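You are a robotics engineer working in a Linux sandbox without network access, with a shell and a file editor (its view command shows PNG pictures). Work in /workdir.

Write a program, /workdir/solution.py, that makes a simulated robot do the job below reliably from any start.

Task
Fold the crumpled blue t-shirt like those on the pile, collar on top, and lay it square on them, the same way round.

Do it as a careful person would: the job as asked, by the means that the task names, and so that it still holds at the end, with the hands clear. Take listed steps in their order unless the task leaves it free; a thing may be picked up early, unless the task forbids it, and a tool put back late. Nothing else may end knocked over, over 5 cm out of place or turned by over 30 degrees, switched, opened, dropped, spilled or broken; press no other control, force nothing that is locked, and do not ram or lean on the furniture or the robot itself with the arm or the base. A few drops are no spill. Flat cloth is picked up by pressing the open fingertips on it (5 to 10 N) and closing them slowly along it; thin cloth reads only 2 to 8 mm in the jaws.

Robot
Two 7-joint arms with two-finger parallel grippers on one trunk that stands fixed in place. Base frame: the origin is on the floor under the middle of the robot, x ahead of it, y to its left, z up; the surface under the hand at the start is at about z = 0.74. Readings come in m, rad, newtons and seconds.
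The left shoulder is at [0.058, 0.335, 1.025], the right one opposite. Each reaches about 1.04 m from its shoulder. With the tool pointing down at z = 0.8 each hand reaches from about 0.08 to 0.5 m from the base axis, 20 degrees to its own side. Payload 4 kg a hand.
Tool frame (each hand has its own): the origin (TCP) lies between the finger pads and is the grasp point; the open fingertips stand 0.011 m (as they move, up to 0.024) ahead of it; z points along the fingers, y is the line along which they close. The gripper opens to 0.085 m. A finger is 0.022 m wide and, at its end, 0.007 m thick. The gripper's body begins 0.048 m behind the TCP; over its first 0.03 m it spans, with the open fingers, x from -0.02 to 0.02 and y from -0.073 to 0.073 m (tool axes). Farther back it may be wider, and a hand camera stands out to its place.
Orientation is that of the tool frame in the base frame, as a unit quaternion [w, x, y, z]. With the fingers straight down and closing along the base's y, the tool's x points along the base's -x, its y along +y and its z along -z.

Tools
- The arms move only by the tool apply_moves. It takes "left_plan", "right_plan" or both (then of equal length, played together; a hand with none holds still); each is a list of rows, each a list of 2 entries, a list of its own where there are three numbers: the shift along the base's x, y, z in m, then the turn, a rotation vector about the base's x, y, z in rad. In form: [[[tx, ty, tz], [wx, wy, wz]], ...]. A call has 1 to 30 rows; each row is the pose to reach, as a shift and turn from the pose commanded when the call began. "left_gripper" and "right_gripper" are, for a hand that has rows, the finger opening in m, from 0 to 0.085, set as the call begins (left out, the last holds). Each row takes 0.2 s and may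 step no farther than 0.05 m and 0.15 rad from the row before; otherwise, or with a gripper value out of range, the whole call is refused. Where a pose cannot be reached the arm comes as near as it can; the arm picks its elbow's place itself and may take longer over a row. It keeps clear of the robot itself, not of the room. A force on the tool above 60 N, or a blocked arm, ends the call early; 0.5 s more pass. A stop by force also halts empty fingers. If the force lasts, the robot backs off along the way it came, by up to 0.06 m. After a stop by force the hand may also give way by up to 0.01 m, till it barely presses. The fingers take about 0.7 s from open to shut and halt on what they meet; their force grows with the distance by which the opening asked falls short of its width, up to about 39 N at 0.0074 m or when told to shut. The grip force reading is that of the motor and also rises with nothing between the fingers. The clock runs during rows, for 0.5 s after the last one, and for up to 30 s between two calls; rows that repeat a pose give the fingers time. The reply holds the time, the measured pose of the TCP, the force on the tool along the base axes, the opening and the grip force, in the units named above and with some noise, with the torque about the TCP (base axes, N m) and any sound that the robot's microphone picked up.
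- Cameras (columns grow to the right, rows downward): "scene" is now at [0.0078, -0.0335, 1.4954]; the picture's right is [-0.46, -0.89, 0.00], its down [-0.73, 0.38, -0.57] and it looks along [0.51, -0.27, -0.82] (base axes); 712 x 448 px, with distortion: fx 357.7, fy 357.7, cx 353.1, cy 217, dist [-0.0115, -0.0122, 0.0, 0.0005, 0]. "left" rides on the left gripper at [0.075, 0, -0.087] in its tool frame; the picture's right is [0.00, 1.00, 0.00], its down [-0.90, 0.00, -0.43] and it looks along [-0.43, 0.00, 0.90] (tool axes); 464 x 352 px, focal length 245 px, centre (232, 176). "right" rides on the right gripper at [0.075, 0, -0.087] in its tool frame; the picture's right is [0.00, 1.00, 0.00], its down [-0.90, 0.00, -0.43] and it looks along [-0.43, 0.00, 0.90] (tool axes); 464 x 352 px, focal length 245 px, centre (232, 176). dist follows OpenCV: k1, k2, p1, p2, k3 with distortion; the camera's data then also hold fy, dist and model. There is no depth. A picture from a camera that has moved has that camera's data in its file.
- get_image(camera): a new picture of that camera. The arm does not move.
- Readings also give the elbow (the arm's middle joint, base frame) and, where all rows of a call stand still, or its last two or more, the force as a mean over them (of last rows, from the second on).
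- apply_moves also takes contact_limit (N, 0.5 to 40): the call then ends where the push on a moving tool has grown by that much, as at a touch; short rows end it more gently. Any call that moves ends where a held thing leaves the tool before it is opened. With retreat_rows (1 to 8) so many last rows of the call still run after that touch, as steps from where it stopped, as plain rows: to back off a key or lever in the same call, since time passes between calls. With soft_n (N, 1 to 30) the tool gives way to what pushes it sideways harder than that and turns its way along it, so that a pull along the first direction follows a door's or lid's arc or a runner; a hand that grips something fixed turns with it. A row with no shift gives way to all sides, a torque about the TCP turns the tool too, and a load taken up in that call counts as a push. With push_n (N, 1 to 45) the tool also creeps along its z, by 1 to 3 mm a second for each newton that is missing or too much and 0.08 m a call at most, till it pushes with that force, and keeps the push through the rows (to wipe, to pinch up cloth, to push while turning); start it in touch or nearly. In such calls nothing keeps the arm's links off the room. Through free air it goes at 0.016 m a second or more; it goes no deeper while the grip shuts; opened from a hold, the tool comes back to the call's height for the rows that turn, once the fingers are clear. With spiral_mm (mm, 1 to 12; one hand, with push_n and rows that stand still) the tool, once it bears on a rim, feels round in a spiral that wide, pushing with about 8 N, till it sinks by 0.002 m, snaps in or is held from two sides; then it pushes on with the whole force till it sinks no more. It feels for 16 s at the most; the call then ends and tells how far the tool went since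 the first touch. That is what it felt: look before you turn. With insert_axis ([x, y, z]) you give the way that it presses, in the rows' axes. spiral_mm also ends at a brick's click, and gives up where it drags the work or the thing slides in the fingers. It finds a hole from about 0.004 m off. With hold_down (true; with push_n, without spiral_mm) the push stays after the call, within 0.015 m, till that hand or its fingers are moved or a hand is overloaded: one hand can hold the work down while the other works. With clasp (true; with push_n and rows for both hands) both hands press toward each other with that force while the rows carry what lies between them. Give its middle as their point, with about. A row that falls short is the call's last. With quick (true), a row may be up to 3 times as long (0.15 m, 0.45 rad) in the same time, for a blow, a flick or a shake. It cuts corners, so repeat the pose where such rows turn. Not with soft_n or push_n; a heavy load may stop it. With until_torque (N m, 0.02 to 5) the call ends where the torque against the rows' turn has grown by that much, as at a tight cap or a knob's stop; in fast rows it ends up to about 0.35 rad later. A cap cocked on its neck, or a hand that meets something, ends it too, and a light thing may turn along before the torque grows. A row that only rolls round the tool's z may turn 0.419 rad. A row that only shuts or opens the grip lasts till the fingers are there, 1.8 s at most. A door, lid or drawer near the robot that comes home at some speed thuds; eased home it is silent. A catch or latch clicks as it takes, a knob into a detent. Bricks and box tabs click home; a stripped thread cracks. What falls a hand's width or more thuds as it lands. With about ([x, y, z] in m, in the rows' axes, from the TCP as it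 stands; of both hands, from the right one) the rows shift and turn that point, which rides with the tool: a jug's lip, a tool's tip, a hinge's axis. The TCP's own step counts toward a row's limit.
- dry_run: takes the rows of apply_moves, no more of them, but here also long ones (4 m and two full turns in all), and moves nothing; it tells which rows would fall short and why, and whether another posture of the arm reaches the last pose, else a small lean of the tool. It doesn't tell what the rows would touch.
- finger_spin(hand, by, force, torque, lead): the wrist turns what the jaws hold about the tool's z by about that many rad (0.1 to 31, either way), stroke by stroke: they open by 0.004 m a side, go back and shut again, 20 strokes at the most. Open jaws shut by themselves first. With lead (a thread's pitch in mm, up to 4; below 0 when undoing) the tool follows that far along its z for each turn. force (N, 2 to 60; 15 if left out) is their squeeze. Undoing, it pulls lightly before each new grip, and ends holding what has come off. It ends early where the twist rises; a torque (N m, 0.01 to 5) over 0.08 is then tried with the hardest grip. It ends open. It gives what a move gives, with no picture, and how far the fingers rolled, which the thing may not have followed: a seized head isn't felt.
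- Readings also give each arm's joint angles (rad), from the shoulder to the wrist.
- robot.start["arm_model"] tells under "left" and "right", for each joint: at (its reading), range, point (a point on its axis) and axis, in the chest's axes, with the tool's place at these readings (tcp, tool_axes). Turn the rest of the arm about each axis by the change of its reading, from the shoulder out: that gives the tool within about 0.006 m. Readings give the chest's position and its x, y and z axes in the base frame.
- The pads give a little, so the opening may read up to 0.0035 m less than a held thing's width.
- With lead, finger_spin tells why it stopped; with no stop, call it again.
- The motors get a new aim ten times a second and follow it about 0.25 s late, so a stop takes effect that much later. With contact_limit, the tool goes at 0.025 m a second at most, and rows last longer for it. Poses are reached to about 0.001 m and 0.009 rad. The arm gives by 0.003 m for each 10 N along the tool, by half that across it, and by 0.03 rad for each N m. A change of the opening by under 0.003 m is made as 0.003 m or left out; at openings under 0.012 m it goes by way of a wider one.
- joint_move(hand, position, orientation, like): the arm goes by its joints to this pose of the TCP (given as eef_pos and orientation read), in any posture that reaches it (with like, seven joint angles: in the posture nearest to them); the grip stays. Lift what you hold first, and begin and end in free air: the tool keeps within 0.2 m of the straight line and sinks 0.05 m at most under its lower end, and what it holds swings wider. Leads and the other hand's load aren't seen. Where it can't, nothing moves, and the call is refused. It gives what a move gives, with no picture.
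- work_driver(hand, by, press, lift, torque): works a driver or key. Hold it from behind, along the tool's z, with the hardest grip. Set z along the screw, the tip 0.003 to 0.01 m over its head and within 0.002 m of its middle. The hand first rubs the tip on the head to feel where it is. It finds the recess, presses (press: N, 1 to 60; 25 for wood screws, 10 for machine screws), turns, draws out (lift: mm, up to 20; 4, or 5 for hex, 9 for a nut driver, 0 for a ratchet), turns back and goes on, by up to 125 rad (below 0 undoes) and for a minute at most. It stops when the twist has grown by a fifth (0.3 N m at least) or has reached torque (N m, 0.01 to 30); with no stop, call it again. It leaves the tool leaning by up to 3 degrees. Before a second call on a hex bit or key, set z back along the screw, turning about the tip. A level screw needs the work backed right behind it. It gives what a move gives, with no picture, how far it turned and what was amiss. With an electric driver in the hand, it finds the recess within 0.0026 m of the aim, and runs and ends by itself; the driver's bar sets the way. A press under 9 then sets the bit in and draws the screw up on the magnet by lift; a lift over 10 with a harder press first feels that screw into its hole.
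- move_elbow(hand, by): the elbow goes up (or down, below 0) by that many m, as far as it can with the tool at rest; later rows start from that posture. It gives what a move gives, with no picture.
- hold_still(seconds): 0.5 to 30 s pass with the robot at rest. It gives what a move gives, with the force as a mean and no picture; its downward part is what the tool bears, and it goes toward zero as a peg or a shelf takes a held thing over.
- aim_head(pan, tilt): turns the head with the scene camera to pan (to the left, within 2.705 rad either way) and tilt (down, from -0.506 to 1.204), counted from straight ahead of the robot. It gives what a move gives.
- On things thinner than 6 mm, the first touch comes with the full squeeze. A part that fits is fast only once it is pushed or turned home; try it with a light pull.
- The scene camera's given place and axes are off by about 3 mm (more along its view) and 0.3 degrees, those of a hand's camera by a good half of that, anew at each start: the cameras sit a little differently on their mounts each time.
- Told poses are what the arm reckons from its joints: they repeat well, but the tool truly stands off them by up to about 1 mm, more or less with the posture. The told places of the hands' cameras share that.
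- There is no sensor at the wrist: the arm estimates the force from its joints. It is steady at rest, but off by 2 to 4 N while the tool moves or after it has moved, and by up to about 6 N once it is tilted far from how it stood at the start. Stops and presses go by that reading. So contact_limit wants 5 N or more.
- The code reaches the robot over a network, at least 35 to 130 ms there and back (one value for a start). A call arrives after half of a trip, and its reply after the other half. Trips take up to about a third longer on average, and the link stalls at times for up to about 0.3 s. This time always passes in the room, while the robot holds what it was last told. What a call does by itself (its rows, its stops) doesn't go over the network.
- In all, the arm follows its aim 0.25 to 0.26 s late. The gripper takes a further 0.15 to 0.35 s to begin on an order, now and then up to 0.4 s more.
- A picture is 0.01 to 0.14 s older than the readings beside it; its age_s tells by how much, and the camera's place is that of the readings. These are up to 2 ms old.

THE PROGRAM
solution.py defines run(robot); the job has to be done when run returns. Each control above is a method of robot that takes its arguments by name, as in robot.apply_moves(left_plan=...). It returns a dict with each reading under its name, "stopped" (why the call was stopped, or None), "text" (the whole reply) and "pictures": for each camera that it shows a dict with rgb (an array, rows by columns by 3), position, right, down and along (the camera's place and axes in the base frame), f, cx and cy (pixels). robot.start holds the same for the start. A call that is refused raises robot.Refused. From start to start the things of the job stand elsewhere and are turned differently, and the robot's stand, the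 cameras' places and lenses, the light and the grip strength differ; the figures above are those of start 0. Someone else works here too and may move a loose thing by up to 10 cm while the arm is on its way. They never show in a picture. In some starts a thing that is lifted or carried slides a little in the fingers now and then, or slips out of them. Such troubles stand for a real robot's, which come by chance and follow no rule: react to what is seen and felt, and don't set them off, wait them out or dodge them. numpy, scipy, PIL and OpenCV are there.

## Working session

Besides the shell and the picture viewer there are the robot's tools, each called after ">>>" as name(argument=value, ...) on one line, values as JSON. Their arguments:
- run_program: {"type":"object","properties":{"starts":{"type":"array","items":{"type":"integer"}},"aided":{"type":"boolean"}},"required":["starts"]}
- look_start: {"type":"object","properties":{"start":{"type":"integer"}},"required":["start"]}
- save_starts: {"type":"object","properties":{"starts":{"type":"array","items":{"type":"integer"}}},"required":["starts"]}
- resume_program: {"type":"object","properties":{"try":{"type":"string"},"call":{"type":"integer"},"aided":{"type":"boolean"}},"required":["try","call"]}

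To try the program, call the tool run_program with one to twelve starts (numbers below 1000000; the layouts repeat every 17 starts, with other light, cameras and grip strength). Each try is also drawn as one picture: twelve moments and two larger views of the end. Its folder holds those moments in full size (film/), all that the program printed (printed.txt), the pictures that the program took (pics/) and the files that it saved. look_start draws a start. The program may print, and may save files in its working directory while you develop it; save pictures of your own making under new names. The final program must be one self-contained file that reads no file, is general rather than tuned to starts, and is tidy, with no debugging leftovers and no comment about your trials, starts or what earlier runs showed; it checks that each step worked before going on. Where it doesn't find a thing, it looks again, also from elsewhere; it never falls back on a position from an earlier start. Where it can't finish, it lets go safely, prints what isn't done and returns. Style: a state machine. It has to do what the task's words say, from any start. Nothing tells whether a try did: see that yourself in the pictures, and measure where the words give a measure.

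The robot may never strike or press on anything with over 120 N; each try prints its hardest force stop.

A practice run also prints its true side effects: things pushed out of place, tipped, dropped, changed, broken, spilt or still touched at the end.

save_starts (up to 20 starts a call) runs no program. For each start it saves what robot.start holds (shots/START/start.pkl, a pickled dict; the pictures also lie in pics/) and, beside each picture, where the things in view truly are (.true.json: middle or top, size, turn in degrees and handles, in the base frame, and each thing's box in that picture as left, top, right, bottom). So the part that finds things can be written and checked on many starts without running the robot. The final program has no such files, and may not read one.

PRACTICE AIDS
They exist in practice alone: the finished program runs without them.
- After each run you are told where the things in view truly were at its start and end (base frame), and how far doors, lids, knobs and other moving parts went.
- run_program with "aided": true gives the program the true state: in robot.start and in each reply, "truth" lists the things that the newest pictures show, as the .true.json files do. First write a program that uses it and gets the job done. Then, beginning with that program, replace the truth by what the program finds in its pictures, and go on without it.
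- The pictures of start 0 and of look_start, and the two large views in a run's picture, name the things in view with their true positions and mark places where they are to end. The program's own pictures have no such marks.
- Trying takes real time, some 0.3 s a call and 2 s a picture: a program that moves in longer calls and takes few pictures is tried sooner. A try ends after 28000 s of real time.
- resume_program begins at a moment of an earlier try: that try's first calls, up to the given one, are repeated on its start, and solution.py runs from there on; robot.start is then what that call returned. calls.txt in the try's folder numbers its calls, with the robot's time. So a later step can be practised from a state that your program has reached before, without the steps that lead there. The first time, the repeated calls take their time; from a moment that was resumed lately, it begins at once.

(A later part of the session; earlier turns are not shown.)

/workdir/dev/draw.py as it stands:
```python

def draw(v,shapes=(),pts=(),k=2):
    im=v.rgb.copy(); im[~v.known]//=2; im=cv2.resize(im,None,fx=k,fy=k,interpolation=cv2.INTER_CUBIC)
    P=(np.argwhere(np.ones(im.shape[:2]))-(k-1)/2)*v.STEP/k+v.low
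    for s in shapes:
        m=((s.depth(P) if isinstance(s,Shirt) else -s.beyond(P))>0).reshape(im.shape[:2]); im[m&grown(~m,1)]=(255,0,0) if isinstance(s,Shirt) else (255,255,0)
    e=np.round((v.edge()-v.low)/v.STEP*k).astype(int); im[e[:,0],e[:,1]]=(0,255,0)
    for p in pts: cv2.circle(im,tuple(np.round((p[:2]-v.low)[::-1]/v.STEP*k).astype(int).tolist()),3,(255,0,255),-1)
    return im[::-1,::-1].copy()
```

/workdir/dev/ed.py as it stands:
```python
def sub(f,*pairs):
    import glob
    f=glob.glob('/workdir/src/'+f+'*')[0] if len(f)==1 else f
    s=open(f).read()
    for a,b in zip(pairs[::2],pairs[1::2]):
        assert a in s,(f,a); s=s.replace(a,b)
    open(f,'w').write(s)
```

```bash
cd /workdir && cat src/2_see.py src/4_bench.py
```

```text
# ---------------------------------------------------------------- seeing

BLUE, BLUISH = 0.10, 0.0                # blueness within the cloth, and at its very edge


def project(camera, points):
    """Pixel columns and rows of points; far outside the picture for those that it cannot show."""
    d = np.asarray(points, float) - camera["position"]
    depth = np.maximum(d @ camera["along"], 1e-3)
    x, y = d @ camera["right"] / depth, d @ camera["down"] / depth
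    if camera.get("dist") is not None:
        k1, k2, p1, p2, k3 = camera["dist"]
        x, y = np.clip(x, -20, 20), np.clip(y, -20, 20)
        r2 = np.minimum(x * x + y * y, 2.5)
        gain = 1 + k1 * r2 + k2 * r2 ** 2 + k3 * r2 ** 3
        x, y = (x * gain + 2 * p1 * x * y + p2 * (r2 + 2 * x * x),
                y * gain + 2 * p2 * x * y + p1 * (r2 + 2 * y * y))
    return np.stack([camera["f"] * x + camera["cx"], camera.get("fy", camera["f"]) * y + camera["cy"]], -1)


def blueness(rgb):
    smooth = cv2.GaussianBlur(rgb.astype(np.float32), (0, 0), 0.7)
    red, blue = smooth[..., 0], smooth[..., 2]
    return (blue - red) / (blue + red + 10)


def draw_ball(mask, camera, centre, radius):
    sight = centre - camera["position"]
    if sight @ camera["along"] > max(1.5 * radius, 0.45 * np.linalg.norm(sight)):
        across = unit(np.cross(sight, camera["down"]))
        rim = direction(rad(np.arange(0, 360, 30))).T @ [across, unit(np.cross(sight, across))]
        draw_hull(mask, camera, centre + radius * rim)


def draw_hull(mask, camera, points):
    cv2.fillConvexPoly(mask, cv2.convexHull(np.round(project(camera, points)).astype(np.int32)), 1)


def disc(radius):
    return cv2.getStructuringElement(cv2.MORPH_ELLIPSE, (2 * radius + 1,) * 2)


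def grown(mask, radius):
    return cv2.dilate(mask.astype(np.uint8), disc(radius)) > 0


def blobs(mask, least=1):
    """Connected parts of a mask, the largest first."""
    count, labels, stats, _ = cv2.connectedComponentsWithStats(mask.astype(np.uint8))
    order = sorted(range(1, count), key=lambda i: -stats[i, cv2.CC_STAT_AREA])
    return [labels == i for i in order if stats[i, cv2.CC_STAT_AREA] >= least]


class View:
    """A picture laid out on a plane: where it shows cloth, where print, and where it tells nothing."""

    STEP = 0.0025

    def __init__(self, camera, hidden, low, high, place):
        self.low = np.array(low, float)
        a, b = np.meshgrid(*(np.arange(*span, self.STEP) for span in zip(low, high)), indexing="ij")
        pixels = project(camera, np.stack(np.broadcast_arrays(*place(a, b)), -1)).astype(np.float32)
        self.rgb = cv2.remap(camera["rgb"], pixels, None, cv2.INTER_LINEAR)
        self.known = cv2.remap((~hidden).astype(np.float32), pixels, None, cv2.INTER_LINEAR) > 0.99
        blue = cv2.medianBlur(cv2.remap(blueness(camera["rgb"]), pixels, None, cv2.INTER_LINEAR), 3)
        self.blue = grown((blue > BLUE) & self.known, 2) & (blue > BLUISH) & self.known
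        self.cloth = binary_fill_holes(self.blue)

    def keep_largest(self):
        parts = blobs(self.cloth, 200)
        self.cloth = parts[0] if parts else np.zeros_like(self.cloth)
        return self

    def points(self, mask):
        return np.argwhere(mask) * self.STEP + self.low

    def area(self, mask):
        return np.count_nonzero(mask) * self.STEP ** 2

    def polygon(self, corners):
        cells = (np.asarray(corners) - self.low)[:, ::-1] / self.STEP
        mask = np.zeros(self.cloth.shape, np.uint8)
        return cv2.fillPoly(mask, [np.round(cells * 8).astype(np.int32)], 1, shift=3) > 0

    def edge(self):
        """Points of the cloth's outline, without those where something hides it."""
        return self.points(self.cloth & grown(~self.cloth, 1) & ~grown(~self.known, 2))

    def differs(self, other):
        changed = (self.cloth != other.cloth) & (self.blue != other.blue) & self.known & other.known
        return self.area(~grown(~changed, 3)) > 0.001

    def printed(self):
        """The bright print within the cloth."""
        plain = self.blue & self.cloth
        if not plain.any():
            return plain
        return self.cloth & self.known & ~self.blue & (self.rgb[..., 0] > 1.6 * np.median(self.rgb[plain][:, 0]))


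def find_table(view):
    """Near, far, right and left edge of the table top: the strongest straight borders round the cloth."""
    light = np.log(cv2.GaussianBlur(view.rgb.astype(np.float32), (0, 0), 1.2) + 10)
    usable = ~grown(view.cloth | ~view.known, 5)
    steps = [np.minimum(np.abs(np.gradient(light, axis=i)).sum(2), 0.12) * usable for i in (0, 1)]
    depth, width = (round(size / view.STEP) for size in TABLE_SIZE)
    across, along = np.cumsum(steps[0], 1), np.cumsum(steps[1], 0)
    across, along = across[:, width:] - across[:, :-width], along[depth:] - along[:-depth]
    score = across[depth:] + across[:-depth] + along[:, width:] + along[:, :-width]
    total = cv2.integral(view.cloth.astype(np.uint8))[:-1, :-1]
    covered = total[depth:, width:] - total[:-depth, width:] - total[depth:, :-width] + total[:-depth, :-width]
    score[covered < 0.9 * covered.max()] = 0
    near, right = view.low + view.STEP * np.array(np.unravel_index(score.argmax(), score.shape))
    return near, near + TABLE_SIZE[0], right, right + TABLE_SIZE[1]


def fit_box(edge, guess, tolerance=0.004):
    """The rectangle that most of an outline follows."""
    def misfit(p):
        return np.r_[Box(p[:2], p[2], p[3:]).beyond(edge), 0.05 * (p[3:] - guess.size)]

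    p = np.r_[guess.origin, guess.angle, guess.size]
    for scale in (3 * tolerance, tolerance):
        p = least_squares(misfit, p, loss="cauchy", f_scale=scale, x_scale=[1, 1, 5, 1, 1]).x
    return Box(p[:2], p[2], p[3:])


def bounding_box(points, angle):
    """The smallest rectangle round points, headed as nearly along the angle as it can be."""
    turn = rad(cv2.minAreaRect(points.astype(np.float32) * 1000)[2])
    frame = Frame([0, 0], angle + wrap(turn - angle, np.pi / 2))
    own = frame.into(points)
    return Box(frame.out((own.min(0) + own.max(0)) / 2), frame.angle, np.ptp(own, axis=0))


def find_prints(view):
    """Frames of the whole prints in view: at the round badge, headed from the lettering to the collar."""
    printed = view.printed()
    found = []
    for part in blobs(printed, 0.003 / view.STEP ** 2):
        badge = view.points(part)
        spread = np.sqrt(np.linalg.eigvalsh(np.cov(badge.T)))
        letters = view.points(printed & ~part) - badge.mean(0)
        letters = letters[np.linalg.norm(letters, axis=1) < 5 * spread[1]]
        if spread[0] > 0.7 * spread[1] and len(letters) > 0.1 * len(badge):
            across = np.linalg.eigh(np.cov(letters.T))[1][:, 0]
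            found.append(Frame(badge.mean(0), heading(-across * np.sign(across @ letters.mean(0)))))
    return found


def outline_distance_map(step=0.002, low=(-0.8, -0.45), cells=800):
    """A function that gives how far points lie inside the flat shirt's outline."""
    inside = np.zeros((cells, cells), np.uint8)
    cv2.fillPoly(inside, [np.round((OUTLINE - low)[:, ::-1] / step).astype(np.int32)], 1)
    depth = step * (cv2.distanceTransform(inside, cv2.DIST_L2, 5) - cv2.distanceTransform(1 - inside, cv2.DIST_L2, 5))
    return lambda points: map_coordinates(depth, np.moveaxis((points - low) / step, -1, 0), order=1, mode="nearest")


depth_in_shirt = outline_distance_map()


class Shirt(Frame):
    """The shirt lying flat, about the middle of its hem; folds are its left, right and lower fold lines."""

    def __init__(self, origin, angle, folds=(-1, 1, -1)):
        super().__init__(origin, angle)
        self.folds = np.array(folds, float)

    def depth(self, points):
        own = self.into(points)
        left, right, lower = self.folds
        return np.minimum.reduce([depth_in_shirt(own), own[:, 0] - left, right - own[:, 0], own[:, 1] - lower])

    def folded(self, left=-1, right=1, lower=-1):
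        return Shirt(self.origin, self.angle, (left, right, lower))

    def fitted(self, edge):
        """The same shirt, shifted, turned and with its folds adjusted to follow most of an outline."""
        def misfit(change):
            p = guess + change
            return np.r_[Shirt(p[:2], p[2], p[3:]).depth(edge), 0.05 * change]

        guess, change = np.r_[self.origin, self.angle, self.folds], np.zeros(6)
        for scale in (0.015, 0.005):
            change = least_squares(misfit, change, loss="cauchy", f_scale=scale, x_scale=0.02).x
        p = guess + change
        return Shirt(p[:2], p[2], p[3:])

    def agreement(self, edge):
        """The length of outline that follows the shirt's."""
        return View.STEP * np.count_nonzero(np.abs(self.depth(edge)) < 0.012)

    def box(self):
        left, right, lower = np.maximum(self.folds, [-1, -1, 0])
        return Box(self.out([(left + right) / 2, (lower + LENGTH) / 2]), self.angle, (right - left, LENGTH - lower))


def find_shirt(view, angles, folds=(-1, 1, -1)):
    """Lay the shirt's outline on the cloth, headed near one of these angles."""
    coarse, reach = 4, 48
    step, middle = coarse * view.STEP, np.array([0, LENGTH / 2])

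    def shrunk(image):
        small = cv2.blur(image.astype(np.float32), (coarse + 1,) * 2)[::coarse, ::coarse]
        return np.pad(small, 2 * reach)

    cloth, signed = shrunk(view.cloth & view.known), shrunk((2.0 * view.cloth - 1) * view.known)
    cells = np.mgrid[-reach:reach + 1, -reach:reach + 1].reshape(2, -1).T * step
    best, most = None, -np.inf
    for angle in angles:
        shirt = Shirt(Frame([0, 0], angle).out(-middle), angle, folds)
        depth = shirt.depth(cells).reshape(2 * reach + 1, -1)
        border = (depth / 0.015 * np.exp(-np.abs(depth) / 0.015)).astype(np.float32)
        score = (cv2.matchTemplate(signed, border, cv2.TM_CCORR)
                 + 0.3 * cv2.matchTemplate(cloth, (depth > 0).astype(np.float32), cv2.TM_CCORR))
        if score.max() > most:
            at = view.low + step * (np.array(np.unravel_index(score.argmax(), score.shape)) - reach)
            best, most = Shirt(at + shirt.origin, angle, folds), score.max()
    return best.fitted(view.edge())


def find_corner(view, expected, outward):
    """The cloth's outermost point near where a corner should be, or None."""
    points = view.points(view.cloth & view.known)
    points = points[np.linalg.norm(points - expected, axis=1) < 0.1]
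    if len(points) < 20:
        return None
    out = points @ unit(outward)
    rim = points[out > out.max() - 0.004]
    return rim[np.argmin(np.linalg.norm(rim - expected, axis=1))]


def find_lowest(pictures, around):
    """The lowest point of hanging cloth that all the pictures (camera, hidden pixels) show, or None."""
    span = np.arange(-0.15, 0.15, 0.005)
    cells = np.stack(np.meshgrid(around[0] + span, around[1] + span, TABLE + 0.2 + span, indexing="ij"), -1)
    solid = np.ones(cells.shape[:3], bool)
    for camera, hidden in pictures:
        blue = ((blueness(camera["rgb"]) > BLUE) & ~hidden).astype(np.uint8)
        solid[solid] = map_coordinates(blue, project(camera, cells[solid]).T[::-1], order=0) > 0
    parts, _ = label(solid)
    sizes = np.bincount(parts[solid], minlength=1)
    if sizes.max() < 40:
        return None
    body = cells[parts == sizes.argmax()]
    lowest = np.sort(body[:, 2])[3]
    return np.r_[body[body[:, 2] < lowest + 0.04, :2].mean(0), lowest - TABLE]


def nearest_to_lines(starts, ends):
    across = [np.eye(3) - np.outer(unit(b - a), unit(b - a)) for a, b in zip(starts, ends)]
    return np.linalg.solve(sum(across), sum(m @ a for m, a in zip(across, starts)))


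# ---------------------------------------------------------------- the workplace

class LookAgain(Exception):
    """Nothing is spoilt yet: the step can begin anew."""


class Bench:
    """What is known of the table and the pile, and views of the shirt on it."""

    def __init__(self, arms):
        self.arms = arms
        self.correction = Rotation.identity()
        self.near, self.far, self.right, self.left = 0.2, 1.25, -1.25, 0.9
        self.pile, self.badge, self.pile_height = None, None, 0.03

    def flat(self, camera, hidden, height):
        return View(camera, hidden, (self.near - 0.08, self.right - 0.03), (self.far + 0.03, self.left + 0.08),
                    lambda x, y: (x, y, TABLE + height))

    def picture(self, name="scene"):
        """A camera's picture and the pixels that the arms hide in it."""
        camera = dict(self.arms.picture(name))
        for key in ("position", "right", "down", "along"):
            camera[key] = np.array(camera[key], float)
            if name == "scene" and key != "position":
                camera[key] = self.correction.apply(camera[key])
        return camera, self.arms.silhouette(camera)

    def without_pile(self, camera, hidden):
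        mask = hidden.astype(np.uint8)
        corners = np.array([[*c, TABLE + z] for c in self.pile.corners(0.015) for z in (0, self.pile_height + 0.005)])
        ahead = (corners - camera["position"]) @ camera["along"] > 0.03
        if ahead.sum() > 2:
            draw_hull(mask, camera, corners[ahead])
        return camera, mask > 0

    def survey(self):
        for pan, tilt in ((-0.15, 0.93), (-0.6, 0.93), (0.4, 0.93), (0, 0.7)):
            self.arms.call("aim_head", pan=pan, tilt=tilt)
            picture = self.picture()
            if find_prints(self.flat(*picture, self.pile_height)):
                break
        else:
            raise Setback("no pile in sight")
        near, far, right, left = find_table(self.flat(*picture, 0))
        self.arms.call("aim_head", pan=0.6 * float(heading([near + far, right + left + 0.3])), tilt=0.93)
        camera, hidden = self.picture()
        table = find_table(self.flat(camera, hidden, 0))
        self.arms.wall = table[2]
        badges = find_prints(self.flat(camera, hidden, self.pile_height))
        if not badges:
            raise Setback("no pile in sight")
        seen = np.r_[badges[0].origin, TABLE + self.pile_height] - camera["position"]
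        self.measure_pile(badges[0], np.sign((right + left) / 2 - badges[0].origin[1]))
        measured = np.r_[self.badge.origin, TABLE + self.pile_height] - camera["position"]
        self.correction = Rotation.from_rotvec(np.cross(unit(seen), unit(measured)))
        self.near, self.far, self.right, self.left = table
        log('SURVEY', table, 'badge', self.badge, 'pile', self.pile, self.pile_height, np.degrees(self.correction.as_rotvec()))  #dbg

    def from_above(self, hand, frame, aside=0.0):
        """A picture by a hand's camera, straight down on a place."""
        pose = self.arms.at(hand, frame.out([0, -0.125]) + [0, aside], 0.35, bearing=frame.angle, lean=rad(25))
        self.arms.move({hand: [pose]}, BRISK, opening=WIDE)
        self.arms.call("hold_still", seconds=0.5)
        return self.picture(hand)

    def measure_pile(self, guess, inward):
        """Two close looks give the badge's place and height, which also true up the scene camera."""
        hand = nearer_hand(guess.origin)
        pictures, sights = [], []
        for aside in (0.0, 0.2, 0.12, 0.28):
            picture = self.from_above(hand, guess, inward * aside)
            badge = nearest_print(self.flat(*picture, self.pile_height), guess)
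            show('close', self.flat(*picture, self.pile_height))  #dbg
            if badge:
                pictures.append(picture)
                sights.append(np.r_[badge.origin, TABLE + self.pile_height])
            if len(sights) == 2:
                break
        self.arms.park()
        if len(sights) < 2:
            raise Setback("the pile does not show from close by")
        place = nearest_to_lines([camera["position"] for camera, _ in pictures], sights)
        view = self.flat(*pictures[0], place[2] - TABLE)
        badge = nearest_print(view, guess)
        if badge is None or np.linalg.norm(badge.origin - place[:2]) > 0.004 or not 0.01 < place[2] - TABLE < 0.1:
            raise Setback("the looks at the pile disagree")
        self.pile_height, self.badge = place[2] - TABLE, badge
        outline = Box(badge.out([0, 0.02]), badge.angle, (1.2 * HEM[0], LENGTH / 2))
        edge = self.flat(*pictures[0], self.pile_height - 0.01).edge()
        self.pile = fit_box(edge[np.abs(outline.beyond(edge)) < 0.03], outline)
        show('pile', self.flat(*pictures[0], self.pile_height - 0.01), [self.pile])  #dbg

    def follow_pile(self, picture):
        """Notice if someone has moved the pile."""
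        badge = nearest_print(self.flat(*picture, self.pile_height), self.badge)
        moved = badge is not None and np.linalg.norm(badge.origin - self.badge.origin) > 0.008
        if moved:
            log('PILE MOVED', self.badge, badge)  #dbg
            self.pile = Box(badge.out(self.badge.into(self.pile.origin)),
                            self.pile.angle + badge.angle - self.badge.angle, self.pile.size)
            self.badge = badge
        return moved

    def look(self, height=0.003, up_to=None):
        """The shirt as it lies on the table, leaving out all that is ahead of the frame up_to."""
        picture = self.picture()
        self.follow_pile(picture)
        view = self.flat(*self.without_pile(*picture), height)
        if up_to:
            beyond = view.polygon(up_to.out([[-2, 0], [2, 0], [2, 2], [-2, 2]]))
            view.known[beyond] = view.cloth[beyond] = False
        if len(view.keep_largest().edge()) < 40:
            raise Setback("the shirt is not in sight")
        return view

    def free_span(self):
        """The right and left end of the table's free part."""
        pile = self.pile.corners()[:, 1]
        return max((self.right, pile.min()), (pile.max(), self.left), key=np.ptp)

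    def hanging_place(self):
        right, left = self.free_span()
        return np.array([0.54, min(max(0.0, right + 0.3), left - 0.26)])

    def lowest_height(self, place):
        """How high over the table the cloth that hangs over a place ends; None if it is out of the picture."""
        view = View(*self.without_pile(*self.picture()), (-0.05, place[1] - 0.2), (0.6, place[1] + 0.2),
                    lambda z, y: (place[0], y, TABLE + z)).keep_largest()
        points = view.points(view.cloth)
        if len(points): log('   hangs', self.arms.now['time_s'], points[0, 0], points[points[:, 0] < points[0, 0] + 0.04, 1].mean())  #dbg
        return points[:, 0].min() if len(points) else None


def nearer_hand(place):
    return "left" if place[1] > 0 else "right"


def nearest_print(view, expected):
    for badge in find_prints(view):
        whole = view.known[view.polygon(Box(badge.out([0, -0.025]), badge.angle, (0.18, 0.16)).corners())].all()
        if whole and np.linalg.norm(badge.origin - expected.origin) < 0.14 and abs(wrap(badge.angle - expected.angle)) < 0.7:
            return badge
    return None
```

```bash
cd /workdir && cat dev/hooks.py dev/build.py dev/mock.py dev/mockall.sh dev/ed.py dev/util.py
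```

```text
# ================= development hooks
import pickle, time, json, os, glob
V = dict(stretch=0.0, hem=0, opening=0.05, stroke=0.05, ridge=85, bite=0.035, hands=1)
G = dict(n=0, k=0, setbacks=0, t0=time.time(), mock=False)
PILES = np.array([(.577,-.415),(.459,-.383),(.448,-.233),(.731,-.449),(.616,-.595),(.494,-.84),(.495,-.314),(.606,-.66),(.55,-.70),(.514,-.774),(.637,-.656),(.571,-.662),(.569,-.401),(.663,-.61),(.598,-.564),(.627,-.384),(.475,-.558)])
def fmt(a):
    if isinstance(a, Frame): return f"<{a.origin.round(3)} {np.degrees(a.angle):.1f} {np.round(getattr(a,'folds',getattr(a,'size',[])),3)}>"
    if isinstance(a, (str, Exception, dict)) or a is None: return str(a)
    return str(np.round(np.asarray(a, float), 4).tolist())
def log(*a):
    with open('log.txt', 'a') as f: f.write(' '.join(map(fmt, a)) + '\n')
def show(name, v, shapes=(), pts=()):
    if not G['mock']: cv2.imwrite(f"v{G['n']:03d}_{name}.png", draw(v, shapes, pts, 1)[..., ::-1])
def snap(*cams):
    if not G['mock']:
        for c in cams: G['job'].arms.picture(c)
def stop():
    G['job'].withdraw(); raise SystemExit
def setback():
    G['setbacks'] += 1
    if G['setbacks'] > V.get('setbacks', 2): stop()
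def _call(self, control, **kw):
    t = time.time(); r = self.now = getattr(self.robot, control)(**kw); G['n'] += 1
    what = kw.get('camera') or ','.join(f"{k[0]}{len(v)}" for k, v in kw.items() if k.endswith('plan'))
    if control == 'get_image':
        tr = [x for x in (r.get('truth') or []) if 'work' in x['name']]
        log(f" #{G['n']} pic {what}", {k: tr[0][k] for k in ('centre', 'size', 'top_z', 'own_corners', 'neck') if k in tr[0]} if tr and what == 'scene' else '')
    else:
        log(f" #{G['n']} {control} {what} real {time.time()-t:.0f} t={r['time_s']}", *[f"| {self.tips(h).round(3)} F{r[h+'_force']} w{r[h+'_width']} e{r[h+'_elbow'][1]:.2f}" for h in HANDS], r.get('stopped') or '')
    return r
Arms.call = _call
def checkpoint(job, state):
    log('=====', state.__name__, 'call', G['n'], 'wall', time.time() - G['t0'])
    if G['mock']: G['state'] = state.__name__; return
    enc = lambda o: ('FRAME', type(o).__name__, o.__dict__) if isinstance(o, Frame) else o
    pickle.dump(dict(state=state.__name__, n=G['n'], V=V, start={k: job.arms.start[k] for k in ('arm_model', 'chest axes', 'chest position')},
                     parts=[{k: enc(v) for k, v in o.__dict__.items() if k not in ('arms', 'bench', 'robot', 'start', 'now')} for o in (job, job.bench, job.arms)]),
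                open(f"s{G['n']:03d}_{state.__name__}.pkl", 'wb'))
    if time.time() - G['t0'] > V.get('limit', 3000) or state.__name__ == V.get('until'): raise SystemExit
def resume(job, state):
    G['job'] = job; saved = G.get('saved')
    if saved:
        for o, d in zip((job, job.bench, job.arms), saved['parts']):
            for k, v in d.items():
                if isinstance(v, tuple) and v[0] == 'FRAME': f = object.__new__(globals()[v[1]]); f.__dict__.update(v[2]); v = f
                setattr(o, k, v)
        state = getattr(job, V.get('state', saved['state'])); G['n'] = saved['n']
    log('VARIANT', V)
    return state
_run = run
def run(robot):
    if not G['mock']:
        for f in sorted(glob.glob('/workdir/queue/*.json')):
            try: os.rename(f, f + '.taken')
            except OSError: continue
            V.update(json.load(open(f + '.taken'))); break
        else:
            if QUEUE: V.update(QUEUE[int(abs(robot.start['left_eef_pos'][0]) * 1e4) % len(QUEUE)])
        if robot.start['time_s'] > 1:
            G['saved'] = pickle.load(open(V['from'], 'rb'))
            for k, v in G['saved']['start'].items(): robot.start[k] = v
    try: _run(robot)
    except SystemExit: pass
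    except Exception:
        import traceback; log(traceback.format_exc()); print(traceback.format_exc()[-600:])
    log('END wall', time.time() - G['t0'])
"""build.py dev '[{variant}, ...]' | final"""
import glob, sys, json, os, shutil
src = ''.join(open(f).read() for f in sorted(glob.glob('/workdir/src/*.py')))
if sys.argv[1] == 'final':
    src = ''.join(l for l in src.splitlines(True) if not l.rstrip().endswith('#dbg'))
else:
    q = eval(sys.argv[2]) if len(sys.argv) > 2 else []
    shutil.rmtree('/workdir/queue', ignore_errors=True); os.makedirs('/workdir/queue')
    for i, v in enumerate(q): json.dump(v, open(f'/workdir/queue/{i:02d}.json', 'w'))
    src += open('/workdir/dev/draw.py').read() + open('/workdir/dev/hooks.py').read() + f'QUEUE = {q!r}\n'
compile(src, 'solution.py', 'exec'); open('/workdir/solution.py', 'w').write(src); print(len(src.splitlines()), 'lines')
"""Kinematic mock with an ideal drawn cloth: checks code paths, reach, walls and arm-arm clearance."""
import sys, os; sys.path.insert(0,'/workdir/dev'); os.makedirs('/tmp/mock',exist_ok=True); os.chdir('/tmp/mock')
from util import start as load_start
from kin import Arm
exec(compile(open('/workdir/solution.py').read(),'/workdir/solution.py','exec'))
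TABLES=[(.344,.546),(.194,.594),(.2,.711),(.398,.495),(.359,.354),(.254,.15),(.251,.651),(.392,.252),(.302,.207),(.239,.198),(.398,.294),(.302,.309),(.242,.561),(.392,.3),(.338,.351),(.401,.6),(.191,.396)]
class Mock:
    class Refused(Exception): pass
    def __init__(s,i):
        s.start=load_start(i); s.x0,s.yl=TABLES[i]; s.pile=Box(PILES[i],rad([8,-8,0][i%3]),(0.28,0.345))
        s.A={h:Arm(s.start,h) for h in HANDS}; s.q={h:s.A[h].q0 for h in HANDS}; s.w={h:0.085 for h in HANDS}; s.t=0; s.head=(0,0.93); s.worst={}; s.hist=[]
    def note(s,kind,v,info):
        k=(G['state'],kind)
        if v>s.worst.get(k,(0,))[0]: s.worst[k]=(round(float(v),3),G['n']+1,info)
    def rep(s):
        r=dict(s.start); r['time_s']=round(s.t,1); r['stopped']=None
        for h in HANDS:
            p,R,P,_=s.A[h].fk(s.q[h]); r[h+'_eef_pos']=p.round(4).tolist(); r[h+'_orientation']=Rotation.from_matrix(R).as_quat(scalar_first=True); r[h+'_joint angles']=s.q[h]; r[h+'_width']=s.w[h]; r[h+'_elbow']=P[3]
        return r
    def balls(s,h):
        p,R,P,_=s.A[h].fk(s.q[h]); T=lambda *v:p+R@v; g=s.w[h]/2
        L=[(P[1],P[3],.047),(P[3],P[5],.045),(P[5],T(0,0,-.09),.042),(T(.075,-.03,-.105),T(.075,.03,-.105),.022)]+[(T(0,k*(g+.012),-.06),T(0,k*g,.01),.018) for k in(1,-1)]
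        return np.vstack([np.c_[np.linspace(a,b,12),np.full(12,r)] for a,b,r in L])
    def check(s):
        a,b=B=[s.balls(h) for h in HANDS]; d=np.linalg.norm(a[:,None,:3]-b[None,:,:3],axis=2)-a[:,None,3]-b[None,:,3]
        s.note('ARMS<3cm',0.03-d.min(),[int(k)//12 for k in np.unravel_index(d.argmin(),d.shape)])
        for h,x in zip(HANDS,B):
            s.note('WALL<5cm',(s.yl-1.22+0.05+x[:,3]-x[:,1]).max(),x[(x[:,1]-x[:,3]).argmin()].round(2)); s.note('BACK',(x[:,0]+x[:,3]-s.x0-0.69).max(),h)
            m=x[12:48]; s.note('LOW',(0.79+m[:,3]-m[:,2]).max(),h); s.note('HEAD',(0.13+x[:,3]-np.linalg.norm(x[:,:3]-[0,0,1.48],axis=1)).max(),h)
    def joint_move(s,hand,like,**k):
        for q in np.linspace(s.q[hand],like,8): s.q[hand]=q; s.check()
        s.t+=3.6; return s.rep()
    def move_elbow(s,hand,by):
        A=s.A[hand]; q=s.q[hand]; p,R,P,ax=A.fk(q); s.hist.append(G['state'][:6]+hand[0])
        for _ in range(80):
            _,_,P,ax=A.fk(q); n=np.linalg.svd(np.r_[np.cross(ax,p-P).T,ax.T])[2][-1]
            c=max((A.ik(q+k*0.05*n,p,R)[0] for k in(1,-1)),key=lambda c:A.fk(c)[2][3,2])
            if A.fk(c)[2][3,2]<=P[3,2]: break
            q=c
        s.q[hand]=q; s.t+=1.5; return s.rep()
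    def aim_head(s,pan,tilt): s.head=(pan,tilt); return s.rep()
    def hold_still(s,seconds): s.t+=seconds; return s.rep()
    def apply_moves(s,**k):
        H=[h for h in HANDS if h+'_plan' in k]; base={h:s.A[h].fk(s.q[h])[:2] for h in H}; n=len(k[H[0]+'_plan']); assert n<=30; m=3 if k.get('quick') else 1
        for h in H:
            if h+'_gripper' in k: s.t+=2.5*(n==1); s.w[h]=max(k[h+'_gripper'],0.004)
            P=np.array([[[0]*3]*2]+k[h+'_plan']); R=Rotation.from_rotvec(P[:,1])
            assert np.linalg.norm(np.diff(P[:,0],axis=0),axis=1).max()<0.05*m and (R[1:]*R[:-1].inv()).magnitude().max()<0.15*m
        for i in range(n):
            for h in H:
                t,w=k[h+'_plan'][i]; p=base[h][0]+t; q,e=s.A[h].ik(s.q[h],p,Rotation.from_rotvec(w).as_matrix()@base[h][1])
                s.note('ERR',e-0.003,(h,p.round(2),q.round(2))); s.note('FAST',abs(q-s.q[h]).max()-0.9,(h,p.round(2),q.round(2))); s.q[h]=q
                if V.get('trace')==(G['state'],h): P=s.A[h].fk(q)[2]; print(G['n']+1,p.round(2),q.round(2),'elbow',P[3].round(2),'wrist',P[5].round(2),round(np.degrees(swivel(P))))
            s.check(); [s.note('WOUND',abs(s.q[h][::2]).max()-2.7,(h,s.q[h].round(2))) for h in H]
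        s.t+=n*0.2+0.6; return s.rep()
    def get_image(s,camera):
        c=dict(s.start['pictures'][camera]); job=G['job']; st=G['state']
        if camera=='scene':
            R=Rotation.from_euler('ZY',s.head).as_matrix(); c.update(position=np.array([0.02,-0.03,1.495]),along=R[:,0],right=-R[:,1],down=-R[:,2])
        else:
            p,R,_,_=s.A[camera].fk(s.q[camera]); c.update(position=p+R@[.075,0,-.087],right=R[:,1],down=R@unit([-.9,0,-.43]),along=R@unit([-.43,0,.9]))
        im=np.full(c['rgb'].shape,(110,105,100),np.uint8); blue=(60,80,115)
        def poly(P,z,col): cv2.fillPoly(im,[np.round(8*project(c,np.c_[P,np.zeros(len(P))+TABLE+z])).astype(np.int32)],col,shift=3)
        def badge(f,z): poly(f.origin+0.05*direction(np.arange(0,6.28,.3)).T,z,(220,190,60)); poly(Box(f.out([0,-.08]),f.angle,(.18,.02)).corners(),z,(220,220,220))
        def shirt(sh,z=0.003):
            P=np.vstack([np.linspace(a,b,30) for a,b in zip(OUTLINE,np.roll(OUTLINE,-1,0))]); poly(sh.out(np.clip(P,sh.folds[[0,2]],[sh.folds[1],1])),z,blue)
        poly(Box([s.x0+.35,s.yl-.6],0,(1.2,.7)).corners(),0,(170,140,90)); poly(s.pile.corners(),0.03,blue); badge(Frame(s.pile.out([0,-.02]),s.pile.angle),0.039)
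        T={h:job.arms.tips(h) for h in job.arms.holding}
        if st in('survey','pick_up'): poly([s.x0+.17,s.yl-.58]+0.11*direction(np.arange(0,6.28,.3)).T,0.01,blue)
        elif st=='take_lowest':
            t=max(T.values(),key=lambda t:t[2]); L=([0.33+0.1*(len(str(s.x0))%3)]+[0.62]*V.get('extra',0)+[0.75]*9)[job.regrasps]; m=np.zeros(im.shape[:2],np.uint8)
            for z in np.arange(t[2]-L+0.02,t[2],0.01): draw_ball(m,c,np.r_[t[:2]+[0.02,-0.02],z+TABLE],0.02)
            im[m>0]=blue
        elif st=='spread':
            a=job.way*rad(139.5); shirt(Shirt(T[job.hem_hand][:2]+[0.06,0]-Frame([0,0],a).out(HEM*[-job.way,1]),a))
        elif st=='lay_out': shirt(Shirt([max(0.81,job.bench.near+0.52)-0.13,job.hem_line(job.way)],job.way*np.pi/2))
        elif st=='take_near_side':
            shirt(job.shirt.folded(*sorted([job.way*.14,-job.way])))
            if not job.cleanly_held: badge(Frame(job.shirt.out([0,.46]),job.shirt.angle),0.003)
        else: exec(open('/workdir/dev/mock_end.py').read())
        c['rgb']=im; r=s.rep(); r['pictures']={camera:c}; return r
G['mock']=True; V.update(eval(sys.argv[1]))
for i in map(int,sys.argv[2:]):
    if os.path.exists('log.txt'): os.remove('log.txt')
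    G.update(n=0,setbacks=0); m=Mock(i); run(m); print('START',i,'way',G['job'].way,'time',round(m.t),'last',G['state'],*m.hist)
    for k,v in m.worst.items():
        if v[0]>0.006: print('    ',*k,*v)
cd /workdir; python dev/build.py dev >/dev/null; (python dev/mock.py "$1" $(seq 0 16) > /tmp/a.txt 2>&1 &  python dev/mock.py "$2" $(seq 0 16) > /tmp/b.txt 2>&1; wait); cat /tmp/a.txt; echo; cat /tmp/b.txt
def sub(f,*pairs):
    import glob
    f=glob.glob('/workdir/src/'+f+'*')[0] if len(f)==1 else f
    s=open(f).read()
    for a,b in zip(pairs[::2],pairs[1::2]):
        assert a in s,(f,a); s=s.replace(a,b)
    open(f,'w').write(s)
import numpy as np, cv2, pickle, json
def project(cam, P):
    P=np.asarray(P,float); d=P-np.asarray(cam['position'])
    z=d@np.asarray(cam['along']); z=np.where(z>1e-3,z,np.nan)
    x=d@np.asarray(cam['right'])/z; y=d@np.asarray(cam['down'])/z
    if cam.get('dist') is not None:
        k1,k2,p1,p2,k3=cam['dist']; r2=x*x+y*y
        r2=np.where(r2<2.5,r2,np.nan)
        s=1+k1*r2+k2*r2**2+k3*r2**3
        x,y=x*s+2*p1*x*y+p2*(r2+2*x*x), y*s+p1*(r2+2*y*y)+2*p2*x*y
    return np.stack([cam['f']*x+cam['cx'],cam.get('fy',cam['f'])*y+cam['cy']],-1)
def top(cam,z=0.74,res=0.003,x0=1.25,y0=0.9,x1=0.0,y1=-1.2):
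    xs=np.arange(x0,x1,-res); ys=np.arange(y0,y1,-res)
    X,Y=np.meshgrid(xs,ys,indexing='ij')
    uv=np.nan_to_num(project(cam,np.stack([X,Y,X*0+z],-1)),nan=-10).astype(np.float32)
    return cv2.remap(cam['rgb'],uv[...,0],uv[...,1],cv2.INTER_LINEAR)
def grid(im,res=0.003,x0=1.25,y0=0.9):
    im=im.copy()
    for x in np.arange(0,1.3,0.1):
        r=int(round((x0-x)/res)); 
        for y in np.arange(-1.2,1.0,0.1):
            c=int(round((y0-y)/res)); cv2.circle(im,(c,r),1,(255,0,0),-1)
        cv2.putText(im,f'{x:.1f}',(0,r),0,0.4,(255,255,0),1)
    for y in np.arange(-1.2,1.0,0.2):
        c=int(round((y0-y)/res)); cv2.putText(im,f'{y:.1f}',(c-10,12),0,0.4,(255,255,0),1)
    return im
def start(i): return pickle.load(open(f'/workdir/shots/{i}/start.pkl','rb'))
def loadpic(p):
    p=p.replace('.png','')
    c=json.load(open(p+'.json')); c={k:(np.array(v) if isinstance(v,list) else v) for k,v in c.items()}
    c['rgb']=cv2.imread(p+'.png')[...,::-1].copy(); return c
def save(p,im): cv2.imwrite(p,im[...,::-1] if im.ndim==3 else im)
def sheet(ims,n):
    h=max(i.shape[0] for i in ims); w=max(i.shape[1] for i in ims)
    ims=[np.pad(i if i.ndim==3 else np.dstack([i]*3),((0,h-i.shape[0]),(0,w-i.shape[1]),(0,0))) for i in ims]
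    while len(ims)%n: ims.append(ims[0]*0)
    return np.vstack([np.hstack(ims[k:k+n]) for k in range(0,len(ims),n)])
def tv(cam,x0,x1,y0,y1,res=0.0015,z=0.743,g=True):
    im=top(cam,z,res,x1,y1,x0,y0).copy()
    if g:
        for x in np.arange(np.ceil(x0*10),x1*10)/10:
            for y in np.arange(np.ceil(y0*10),y1*10)/10:
                cv2.circle(im,(int(round((y1-y)/res)),int(round((x1-x)/res))),1,(255,0,0),-1)
                cv2.putText(im,f'{y:.1f}',(int((y1-y)/res)-10,10),0,0.35,(255,255,0),1)
            cv2.putText(im,f'{x:.1f}',(0,int((x1-x)/res)+4),0,0.35,(255,255,0),1)
    return im
```

```bash
cd /workdir/dev && python - <<'E'
from ed import sub
sub('3', """                  + 0.3 * np.maximum(np.cos(1.85) - (forearm * fingers).sum(1), 0))
""", """                  + 0.3 * np.maximum(np.cos(1.85) - straightness, 0) + np.maximum(straightness - np.cos(0.35), 0))
""", """        longest = max(""", """        straightness = (forearm * fingers).sum(1)
        longest = max(""")
E
cd .. && bash dev/mockall.sh "dict(ridge=0)" "dict(ridge=45,hands=2)" 2>&1 | cut -c1-200
```

```text
START 0 way 1 time 220 last check
START 1 way 1 time 220 last check
START 2 way 1 time 227 last check take_lr fold_hr fold_hr
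START 3 way 1 time 219 last check
     fold_hem ARMS<3cm 0.01 83 [2, 3]
START 4 way -1 time 220 last check pick_ul
     fold_hem ARMS<3cm 0.017 84 [3, 2]
START 5 way -1 time 233 last check surveyr pick_ul checkr
     fold_hem ARMS<3cm 0.008 89 [3, 2]
START 6 way 1 time 221 last check fold_hr
START 7 way -1 time 221 last check pick_ul
     fold_hem ARMS<3cm 0.011 86 [3, 2]
START 8 way -1 time 223 last check pick_ul
     fold_hem ARMS<3cm 0.007 87 [3, 3]
START 9 way -1 time 222 last check pick_ul
START 10 way -1 time 221 last check pick_ul
     fold_hem ARMS<3cm 0.018 86 [3, 2]
START 11 way -1 time 221 last check pick_ul
     fold_hem ARMS<3cm 0.019 84 [3, 2]
START 12 way 1 time 220 last check
START 13 way -1 time 221 last check pick_ul
     fold_hem ARMS<3cm 0.019 84 [3, 2]
START 14 way -1 time 220 last check pick_ul
     fold_hem ARMS<3cm 0.017 84 [3, 2]
START 15 way 1 time 220 last check
     fold_hem ARMS<3cm 0.007 86 [2, 3]
START 16 way 1 time 222 last check fold_hl
     fold_hem ARMS<3cm 0.012 85 [2, 3]
     fold_hem LOW 0.032 84 left

("apply_moves", **plans)["stopped"]
              ~~~~~~~~~^^^^^^^^^^^^^^^^^^^^^^^^
  File "/workdir/solution.py", line 1167, in _call
    t = time.time(); r = self.now = getattr(self.robot, control)(**kw); G['n'] += 1
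                                    ~~~~~~~~~~~~~~~~~~~~~~~~~~~~^^^^^^
  File "/workdir/dev/mock.py", line 48, in apply_moves
    assert np.linalg.norm(np.diff(P[:,0],axis=0),axis=1).max()<0.05*m and (R[1:]*R[:-1].inv()).magnitude().max()<0.15*m
           ^^^^^^^^^^^^^^^^^^^^^^^^^^^^^^^^^^^^^^^^^^^^^^^^^^^^^^^^^^^^^^^^^^^^^^^^^^^^^^^^^^^^^^^^^^^^^^^^^^^^^^^^^^^^
AssertionError

START 0 way 1 time 207 last turn_over turn_or turn_or turn_or
     turn_over WOUND 0.354 103 ('right', array([ 1.48,  0.93,  1.66,  1.31,  1.8 , -1.41, -3.05]))
     turn_over ERR 0.057 103 ('right', array([0.54, 0.16, 1.08]), array([ 1.48,  0.93,  1.66,  1.31,  1.8 , -1.41, -3.05]))
("apply_moves", **plans)["stopped"]
              ~~~~~~~~~^^^^^^^^^^^^^^^^^^^^^^^^
  File "/workdir/solution.py", line 1167, in _call
    t = time.time(); r = self.now = getattr(self.robot, control)(**kw); G['n'] += 1
                                    ~~~~~~~~~~~~~~~~~~~~~~~~~~~~^^^^^^
  File "/workdir/dev/mock.py", line 48, in apply_moves
    assert np.linalg.norm(np.diff(P[:,0],axis=0),axis=1).max()<0.05*m and (R[1:]*R[:-1].inv()).magnitude().max()<0.15*m
           ^^^^^^^^^^^^^^^^^^^^^^^^^^^^^^^^^^^^^^^^^^^^^^^^^^^^^^^^^^^^^^^^^^^^^^^^^^^^^^^^^^^^^^^^^^^^^^^^^^^^^^^^^^^^
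AssertionError

START 1 way 1 time 208 last turn_over turn_or turn_or turn_or
     turn_over WOUND 0.354 103 ('right', array([ 1.47,  0.89,  1.65,  1.3 ,  1.82, -1.41, -3.05]))
     turn_over ERR 0.058 103 ('right', array([0.54, 0.16, 1.1 ]), array([ 1.47,  0.89,  1.65,  1.3 ,  1.82, -1.41, -3.05]))
START 2 way 1 time 235 last check take_lr turn_or turn_or
     turn_over WOUND 0.063 110 ('left', array([ 1.13,  0.69, -0.04,  1.61,  0.04,  0.84, -2.76]))
("apply_moves", **plans)["stopped"]
              ~~~~~~~~~^^^^^^^^^^^^^^^^^^^^^^^^
  File "/workdir/solution.py", line 1167, in _call
    t = time.time(); r = self.now = getattr(self.robot, control)(**kw); G['n'] += 1
                                    ~~~~~~~~~~~~~~~~~~~~~~~~~~~~^^^^^^
  File "/workdir/dev/mock.py", line 48, in apply_moves
    assert np.linalg.norm(np.diff(P[:,0],axis=0),axis=1).max()<0.05*m and (R[1:]*R[:-1].inv()).magnitude().max()<0.15*m
           ^^^^^^^^^^^^^^^^^^^^^^^^^^^^^^^^^^^^^^^^^^^^^^^^^^^^^^^^^^^^^^^^^^^^^^^^^^^^^^^^^^^^^^^^^^^^^^^^^^^^^^^^^^^^
AssertionError

START 3 way 1 time 206 last turn_over turn_or turn_or turn_or
     turn_over WOUND 0.354 103 ('right', array([ 1.48,  0.93,  1.65,  1.31,  1.8 , -1.4 , -3.05]))
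     turn_over ERR 0.057 103 ('right', array([0.54, 0.16, 1.08]), array([ 1.48,  0.93,  1.65,  1.31,  1.8 , -1.4 , -3.05]))
START 4 way -1 time 244 last check pick_ul turn_ol turn_ol turn_ol turn_ol turn_ol turn_ol
     turn_over WOUND 0.354 112 ('left', array([ 0.48,  0.8 , -0.16,  1.22,  3.05,  0.36, -1.81]))
     turn_over ERR 0.066 106 ('left', array([ 0.54, -0.16,  1.15]), array([ 1.5 ,  0.83,  1.68,  1.28,  1.83, -1.39, -3.05]))
("apply_moves", **plans)["stopped"]
              ~~~~~~~~~^^^^^^^^^^^^^^^^^^^^^^^^
  File "/workdir/solution.py", line 1167, in _call
    t = time.time(); r = self.now = getattr(self.robot, control)(**kw); G['n'] += 1
                                    ~~~~~~~~~~~~~~~~~~~~~~~~~~~~^^^^^^
  File "/workdir/dev/mock.py", line 48, in apply_moves
    assert np.linalg.norm(np.diff(P[:,0],axis=0),axis=1).max()<0.05*m and (R[1:]*R[:-1].inv()).magnitude().max()<0.15*m
           ^^^^^^^^^^^^^^^^^^^^^^^^^^^^^^^^^^^^^^^^^^^^^^^^^^^^^^^^^^^^^^^^^^^^^^^^^^^^^^^^^^^^^^^^^^^^^^^^^^^^^^^^^^^^
AssertionError

START 5 way -1 time 215 last turn_over surveyr pick_ul turn_ol turn_ol turn_ol
     fold_hem ARMS<3cm 0.007 89 [3, 2]
     turn_over WOUND 0.354 106 ('left', array([ 1.47,  0.94,  1.62,  1.33,  1.79, -1.37, -3.05]))
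     turn_over ERR 0.053 106 ('left', array([ 0.54, -0.16,  1.06]), array([ 1.47,  0.94,  1.62,  1.33,  1.79, -1.37, -3.05]))
START 6 way 1 time 232 last check turn_or
     fold_hem ARMS<3cm 0.01 85 [2, 3]
     turn_over WOUND 0.181 105 ('left', array([ 1.18,  0.85,  0.02,  1.03, -0.01,  1.26, -2.88]))
("apply_moves", **plans)["stopped"]
              ~~~~~~~~~^^^^^^^^^^^^^^^^^^^^^^^^
  File "/workdir/solution.py", line 1167, in _call
    t = time.time(); r = self.now = getattr(self.robot, control)(**kw); G['n'] += 1
                                    ~~~~~~~~~~~~~~~~~~~~~~~~~~~~^^^^^^
  File "/workdir/dev/mock.py", line 48, in apply_moves
    assert np.linalg.norm(np.diff(P[:,0],axis=0),axis=1).max()<0.05*m and (R[1:]*R[:-1].inv()).magnitude().max()<0.15*m
           ^^^^^^^^^^^^^^^^^^^^^^^^^^^^^^^^^^^^^^^^^^^^^^^^^^^^^^^^^^^^^^^^^^^^^^^^^^^^^^^^^^^^^^^^^^^^^^^^^^^^^^^^^^^^
AssertionError

START 7 way -1 time 209 last turn_over pick_ul turn_ol turn_ol turn_ol
     turn_over WOUND 0.354 104 ('left', array([ 1.48,  0.87,  1.69,  1.27,  1.82, -1.42, -3.05]))
     turn_over ERR 0.067 104 ('left', array([ 0.54, -0.16,  1.13]), array([ 1.48,  0.87,  1.69,  1.27,  1.82, -1.42, -3.05]))
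("apply_moves", **plans)["stopped"]
              ~~~~~~~~~^^^^^^^^^^^^^^^^^^^^^^^^
  File "/workdir/solution.py", line 1167, in _call
    t = time.time(); r = self.now = getattr(self.robot, control)(**kw); G['n'] += 1
                                    ~~~~~~~~~~~~~~~~~~~~~~~~~~~~^^^^^^
  File "/workdir/dev/mock.py", line 48, in apply_moves
    assert np.linalg.norm(np.diff(P[:,0],axis=0),axis=1).max()<0.05*m and (R[1:]*R[:-1].inv()).magnitude().max()<0.15*m
           ^^^^^^^^^^^^^^^^^^^^^^^^^^^^^^^^^^^^^^^^^^^^^^^^^^^^^^^^^^^^^^^^^^^^^^^^^^^^^^^^^^^^^^^^^^^^^^^^^^^^^^^^^^^^
AssertionError

START 8 way -1 time 210 last turn_over pick_ul turn_ol turn_ol turn_ol
     turn_over WOUND 0.354 104 ('left', array([ 1.47,  0.92,  1.6 ,  1.34,  1.8 , -1.35, -3.05]))
     turn_over ERR 0.053 104 ('left', array([ 0.54, -0.16,  1.07]), array([ 1.47,  0.92,  1.6 ,  1.34,  1.8 , -1.35, -3.05]))
START 9 way -1 time 234 last check pick_ul turn_ol
     fold_hem ARMS<3cm 0.011 86 [3, 2]
("apply_moves", **plans)["stopped"]
              ~~~~~~~~~^^^^^^^^^^^^^^^^^^^^^^^^
  File "/workdir/solution.py", line 1167, in _call
    t = time.time(); r = self.now = getattr(self.robot, control)(**kw); G['n'] += 1
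                                    ~~~~~~~~~~~~~~~~~~~~~~~~~~~~^^^^^^
  File "/workdir/dev/mock.py", line 48, in apply_moves
    assert np.linalg.norm(np.diff(P[:,0],axis=0),axis=1).max()<0.05*m and (R[1:]*R[:-1].inv()).magnitude().max()<0.15*m
           ^^^^^^^^^^^^^^^^^^^^^^^^^^^^^^^^^^^^^^^^^^^^^^^^^^^^^^^^^^^^^^^^^^^^^^^^^^^^^^^^^^^^^^^^^^^^^^^^^^^^^^^^^^^^
AssertionError

START 10 way -1 time 211 last turn_over pick_ul turn_ol turn_ol turn_ol turn_ol
     turn_over WOUND 0.354 106 ('left', array([ 1.48,  0.85,  1.66,  1.29,  1.83, -1.39, -3.05]))
     turn_over ERR 0.063 106 ('left', array([ 0.54, -0.16,  1.13]), array([ 1.48,  0.85,  1.66,  1.29,  1.83, -1.39, -3.05]))
("apply_moves", **plans)["stopped"]
              ~~~~~~~~~^^^^^^^^^^^^^^^^^^^^^^^^
  File "/workdir/solution.py", line 1167, in _call
    t = time.time(); r = self.now = getattr(self.robot, control)(**kw); G['n'] += 1
                                    ~~~~~~~~~~~~~~~~~~~~~~~~~~~~^^^^^^
  File "/workdir/dev/mock.py", line 48, in apply_moves
    assert np.linalg.norm(np.diff(P[:,0],axis=0),axis=1).max()<0.05*m and (R[1:]*R[:-1].inv()).magnitude().max()<0.15*m
           ^^^^^^^^^^^^^^^^^^^^^^^^^^^^^^^^^^^^^^^^^^^^^^^^^^^^^^^^^^^^^^^^^^^^^^^^^^^^^^^^^^^^^^^^^^^^^^^^^^^^^^^^^^^^
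AssertionError

START 11 way -1 time 209 last turn_over pick_ul turn_ol turn_ol turn_ol
     turn_over WOUND 0.354 104 ('left', array([ 1.48,  0.94,  1.72,  1.26,  1.78, -1.47, -3.05]))
     turn_over ERR 0.07 104 ('left', array([ 0.54, -0.16,  1.11]), array([ 1.48,  0.94,  1.72,  1.26,  1.78, -1.47, -3.05]))
START 12 way 1 time 233 last check turn_or
     turn_over WOUND 0.053 106 ('left', array([ 1.2 ,  1.06,  0.24,  0.7 , -0.21,  1.25, -2.75]))
("apply_moves", **plans)["stopped"]
              ~~~~~~~~~^^^^^^^^^^^^^^^^^^^^^^^^
  File "/workdir/solution.py", line 1167, in _call
    t = time.time(); r = self.now = getattr(self.robot, control)(**kw); G['n'] += 1
                                    ~~~~~~~~~~~~~~~~~~~~~~~~~~~~^^^^^^
  File "/workdir/dev/mock.py", line 48, in apply_moves
    assert np.linalg.norm(np.diff(P[:,0],axis=0),axis=1).max()<0.05*m and (R[1:]*R[:-1].inv()).magnitude().max()<0.15*m
           ^^^^^^^^^^^^^^^^^^^^^^^^^^^^^^^^^^^^^^^^^^^^^^^^^^^^^^^^^^^^^^^^^^^^^^^^^^^^^^^^^^^^^^^^^^^^^^^^^^^^^^^^^^^^
AssertionError

START 13 way -1 time 209 last turn_over pick_ul turn_ol turn_ol turn_ol
     turn_over WOUND 0.354 104 ('left', array([ 1.46,  0.9 ,  1.63,  1.3 ,  1.82, -1.39, -3.05]))
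     turn_over ERR 0.059 104 ('left', array([ 0.54, -0.16,  1.1 ]), array([ 1.46,  0.9 ,  1.63,  1.3 ,  1.82, -1.39, -3.05]))
("apply_moves", **plans)["stopped"]
              ~~~~~~~~~^^^^^^^^^^^^^^^^^^^^^^^^
  File "/workdir/solution.py", line 1167, in _call
    t = time.time(); r = self.now = getattr(self.robot, control)(**kw); G['n'] += 1
                                    ~~~~~~~~~~~~~~~~~~~~~~~~~~~~^^^^^^
  File "/workdir/dev/mock.py", line 48, in apply_moves
    assert np.linalg.norm(np.diff(P[:,0],axis=0),axis=1).max()<0.05*m and (R[1:]*R[:-1].inv()).magnitude().max()<0.15*m
           ^^^^^^^^^^^^^^^^^^^^^^^^^^^^^^^^^^^^^^^^^^^^^^^^^^^^^^^^^^^^^^^^^^^^^^^^^^^^^^^^^^^^^^^^^^^^^^^^^^^^^^^^^^^^
AssertionError

START 14 way -1 time 208 last turn_over pick_ul turn_ol turn_ol turn_ol
     turn_over WOUND 0.354 104 ('left', array([ 1.47,  0.89,  1.64,  1.3 ,  1.82, -1.4 , -3.05]))
     turn_over ERR 0.059 104 ('left', array([ 0.54, -0.16,  1.1 ]), array([ 1.47,  0.89,  1.64,  1.3 ,  1.82, -1.4 , -3.05]))
("apply_moves", **plans)["stopped"]
              ~~~~~~~~~^^^^^^^^^^^^^^^^^^^^^^^^
  File "/workdir/solution.py", line 1167, in _call
    t = time.time(); r = self.now = getattr(self.robot, control)(**kw); G['n'] += 1
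                                    ~~~~~~~~~~~~~~~~~~~~~~~~~~~~^^^^^^
  File "/workdir/dev/mock.py", line 48, in apply_moves
    assert np.linalg.norm(np.diff(P[:,0],axis=0),axis=1).max()<0.05*m and (R[1:]*R[:-1].inv()).magnitude().max()<0.15*m
           ^^^^^^^^^^^^^^^^^^^^^^^^^^^^^^^^^^^^^^^^^^^^^^^^^^^^^^^^^^^^^^^^^^^^^^^^^^^^^^^^^^^^^^^^^^^^^^^^^^^^^^^^^^^^
AssertionError

START 15 way 1 time 207 last turn_over turn_or turn_or turn_or
     turn_over WOUND 0.354 103 ('right', array([ 1.49,  0.86,  1.68,  1.29,  1.83, -1.41, -3.05]))
     turn_over ERR 0.063 103 ('right', array([0.53, 0.16, 1.13]), array([ 1.49,  0.86,  1.68,  1.29,  1.83, -1.41, -3.05]))
START 16 way 1 time 233 last check fold_hl turn_or
     fold_hem LOW 0.032 84 left
```

```bash
cd /workdir && python dev/build.py dev "[dict(stretch=s,hem=h,opening=o,ridge=r,stroke=k,bite=b,limit=3300,setbacks=1) for s,h,o,r,k,b in [(0,0,.05,85,.05,.035),(.01,1,.05,85,.05,.035),(0,2,.05,85,.05,.035),(.01,0,.04,45,.05,.03),(0,1,.04,45,.03,.03),(.01,2,.04,45,.03,.03),(-.005,0,.05,0,.05,.04),(0,1,.05,85,.03,.04),(-.005,2,.05,85,.05,.04),(0,0,.04,85,.03,.025),(.01,1,.04,85,.05,.025),(0,2,.04,0,.05,.025)]]"
```

```text
1211 lines
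```

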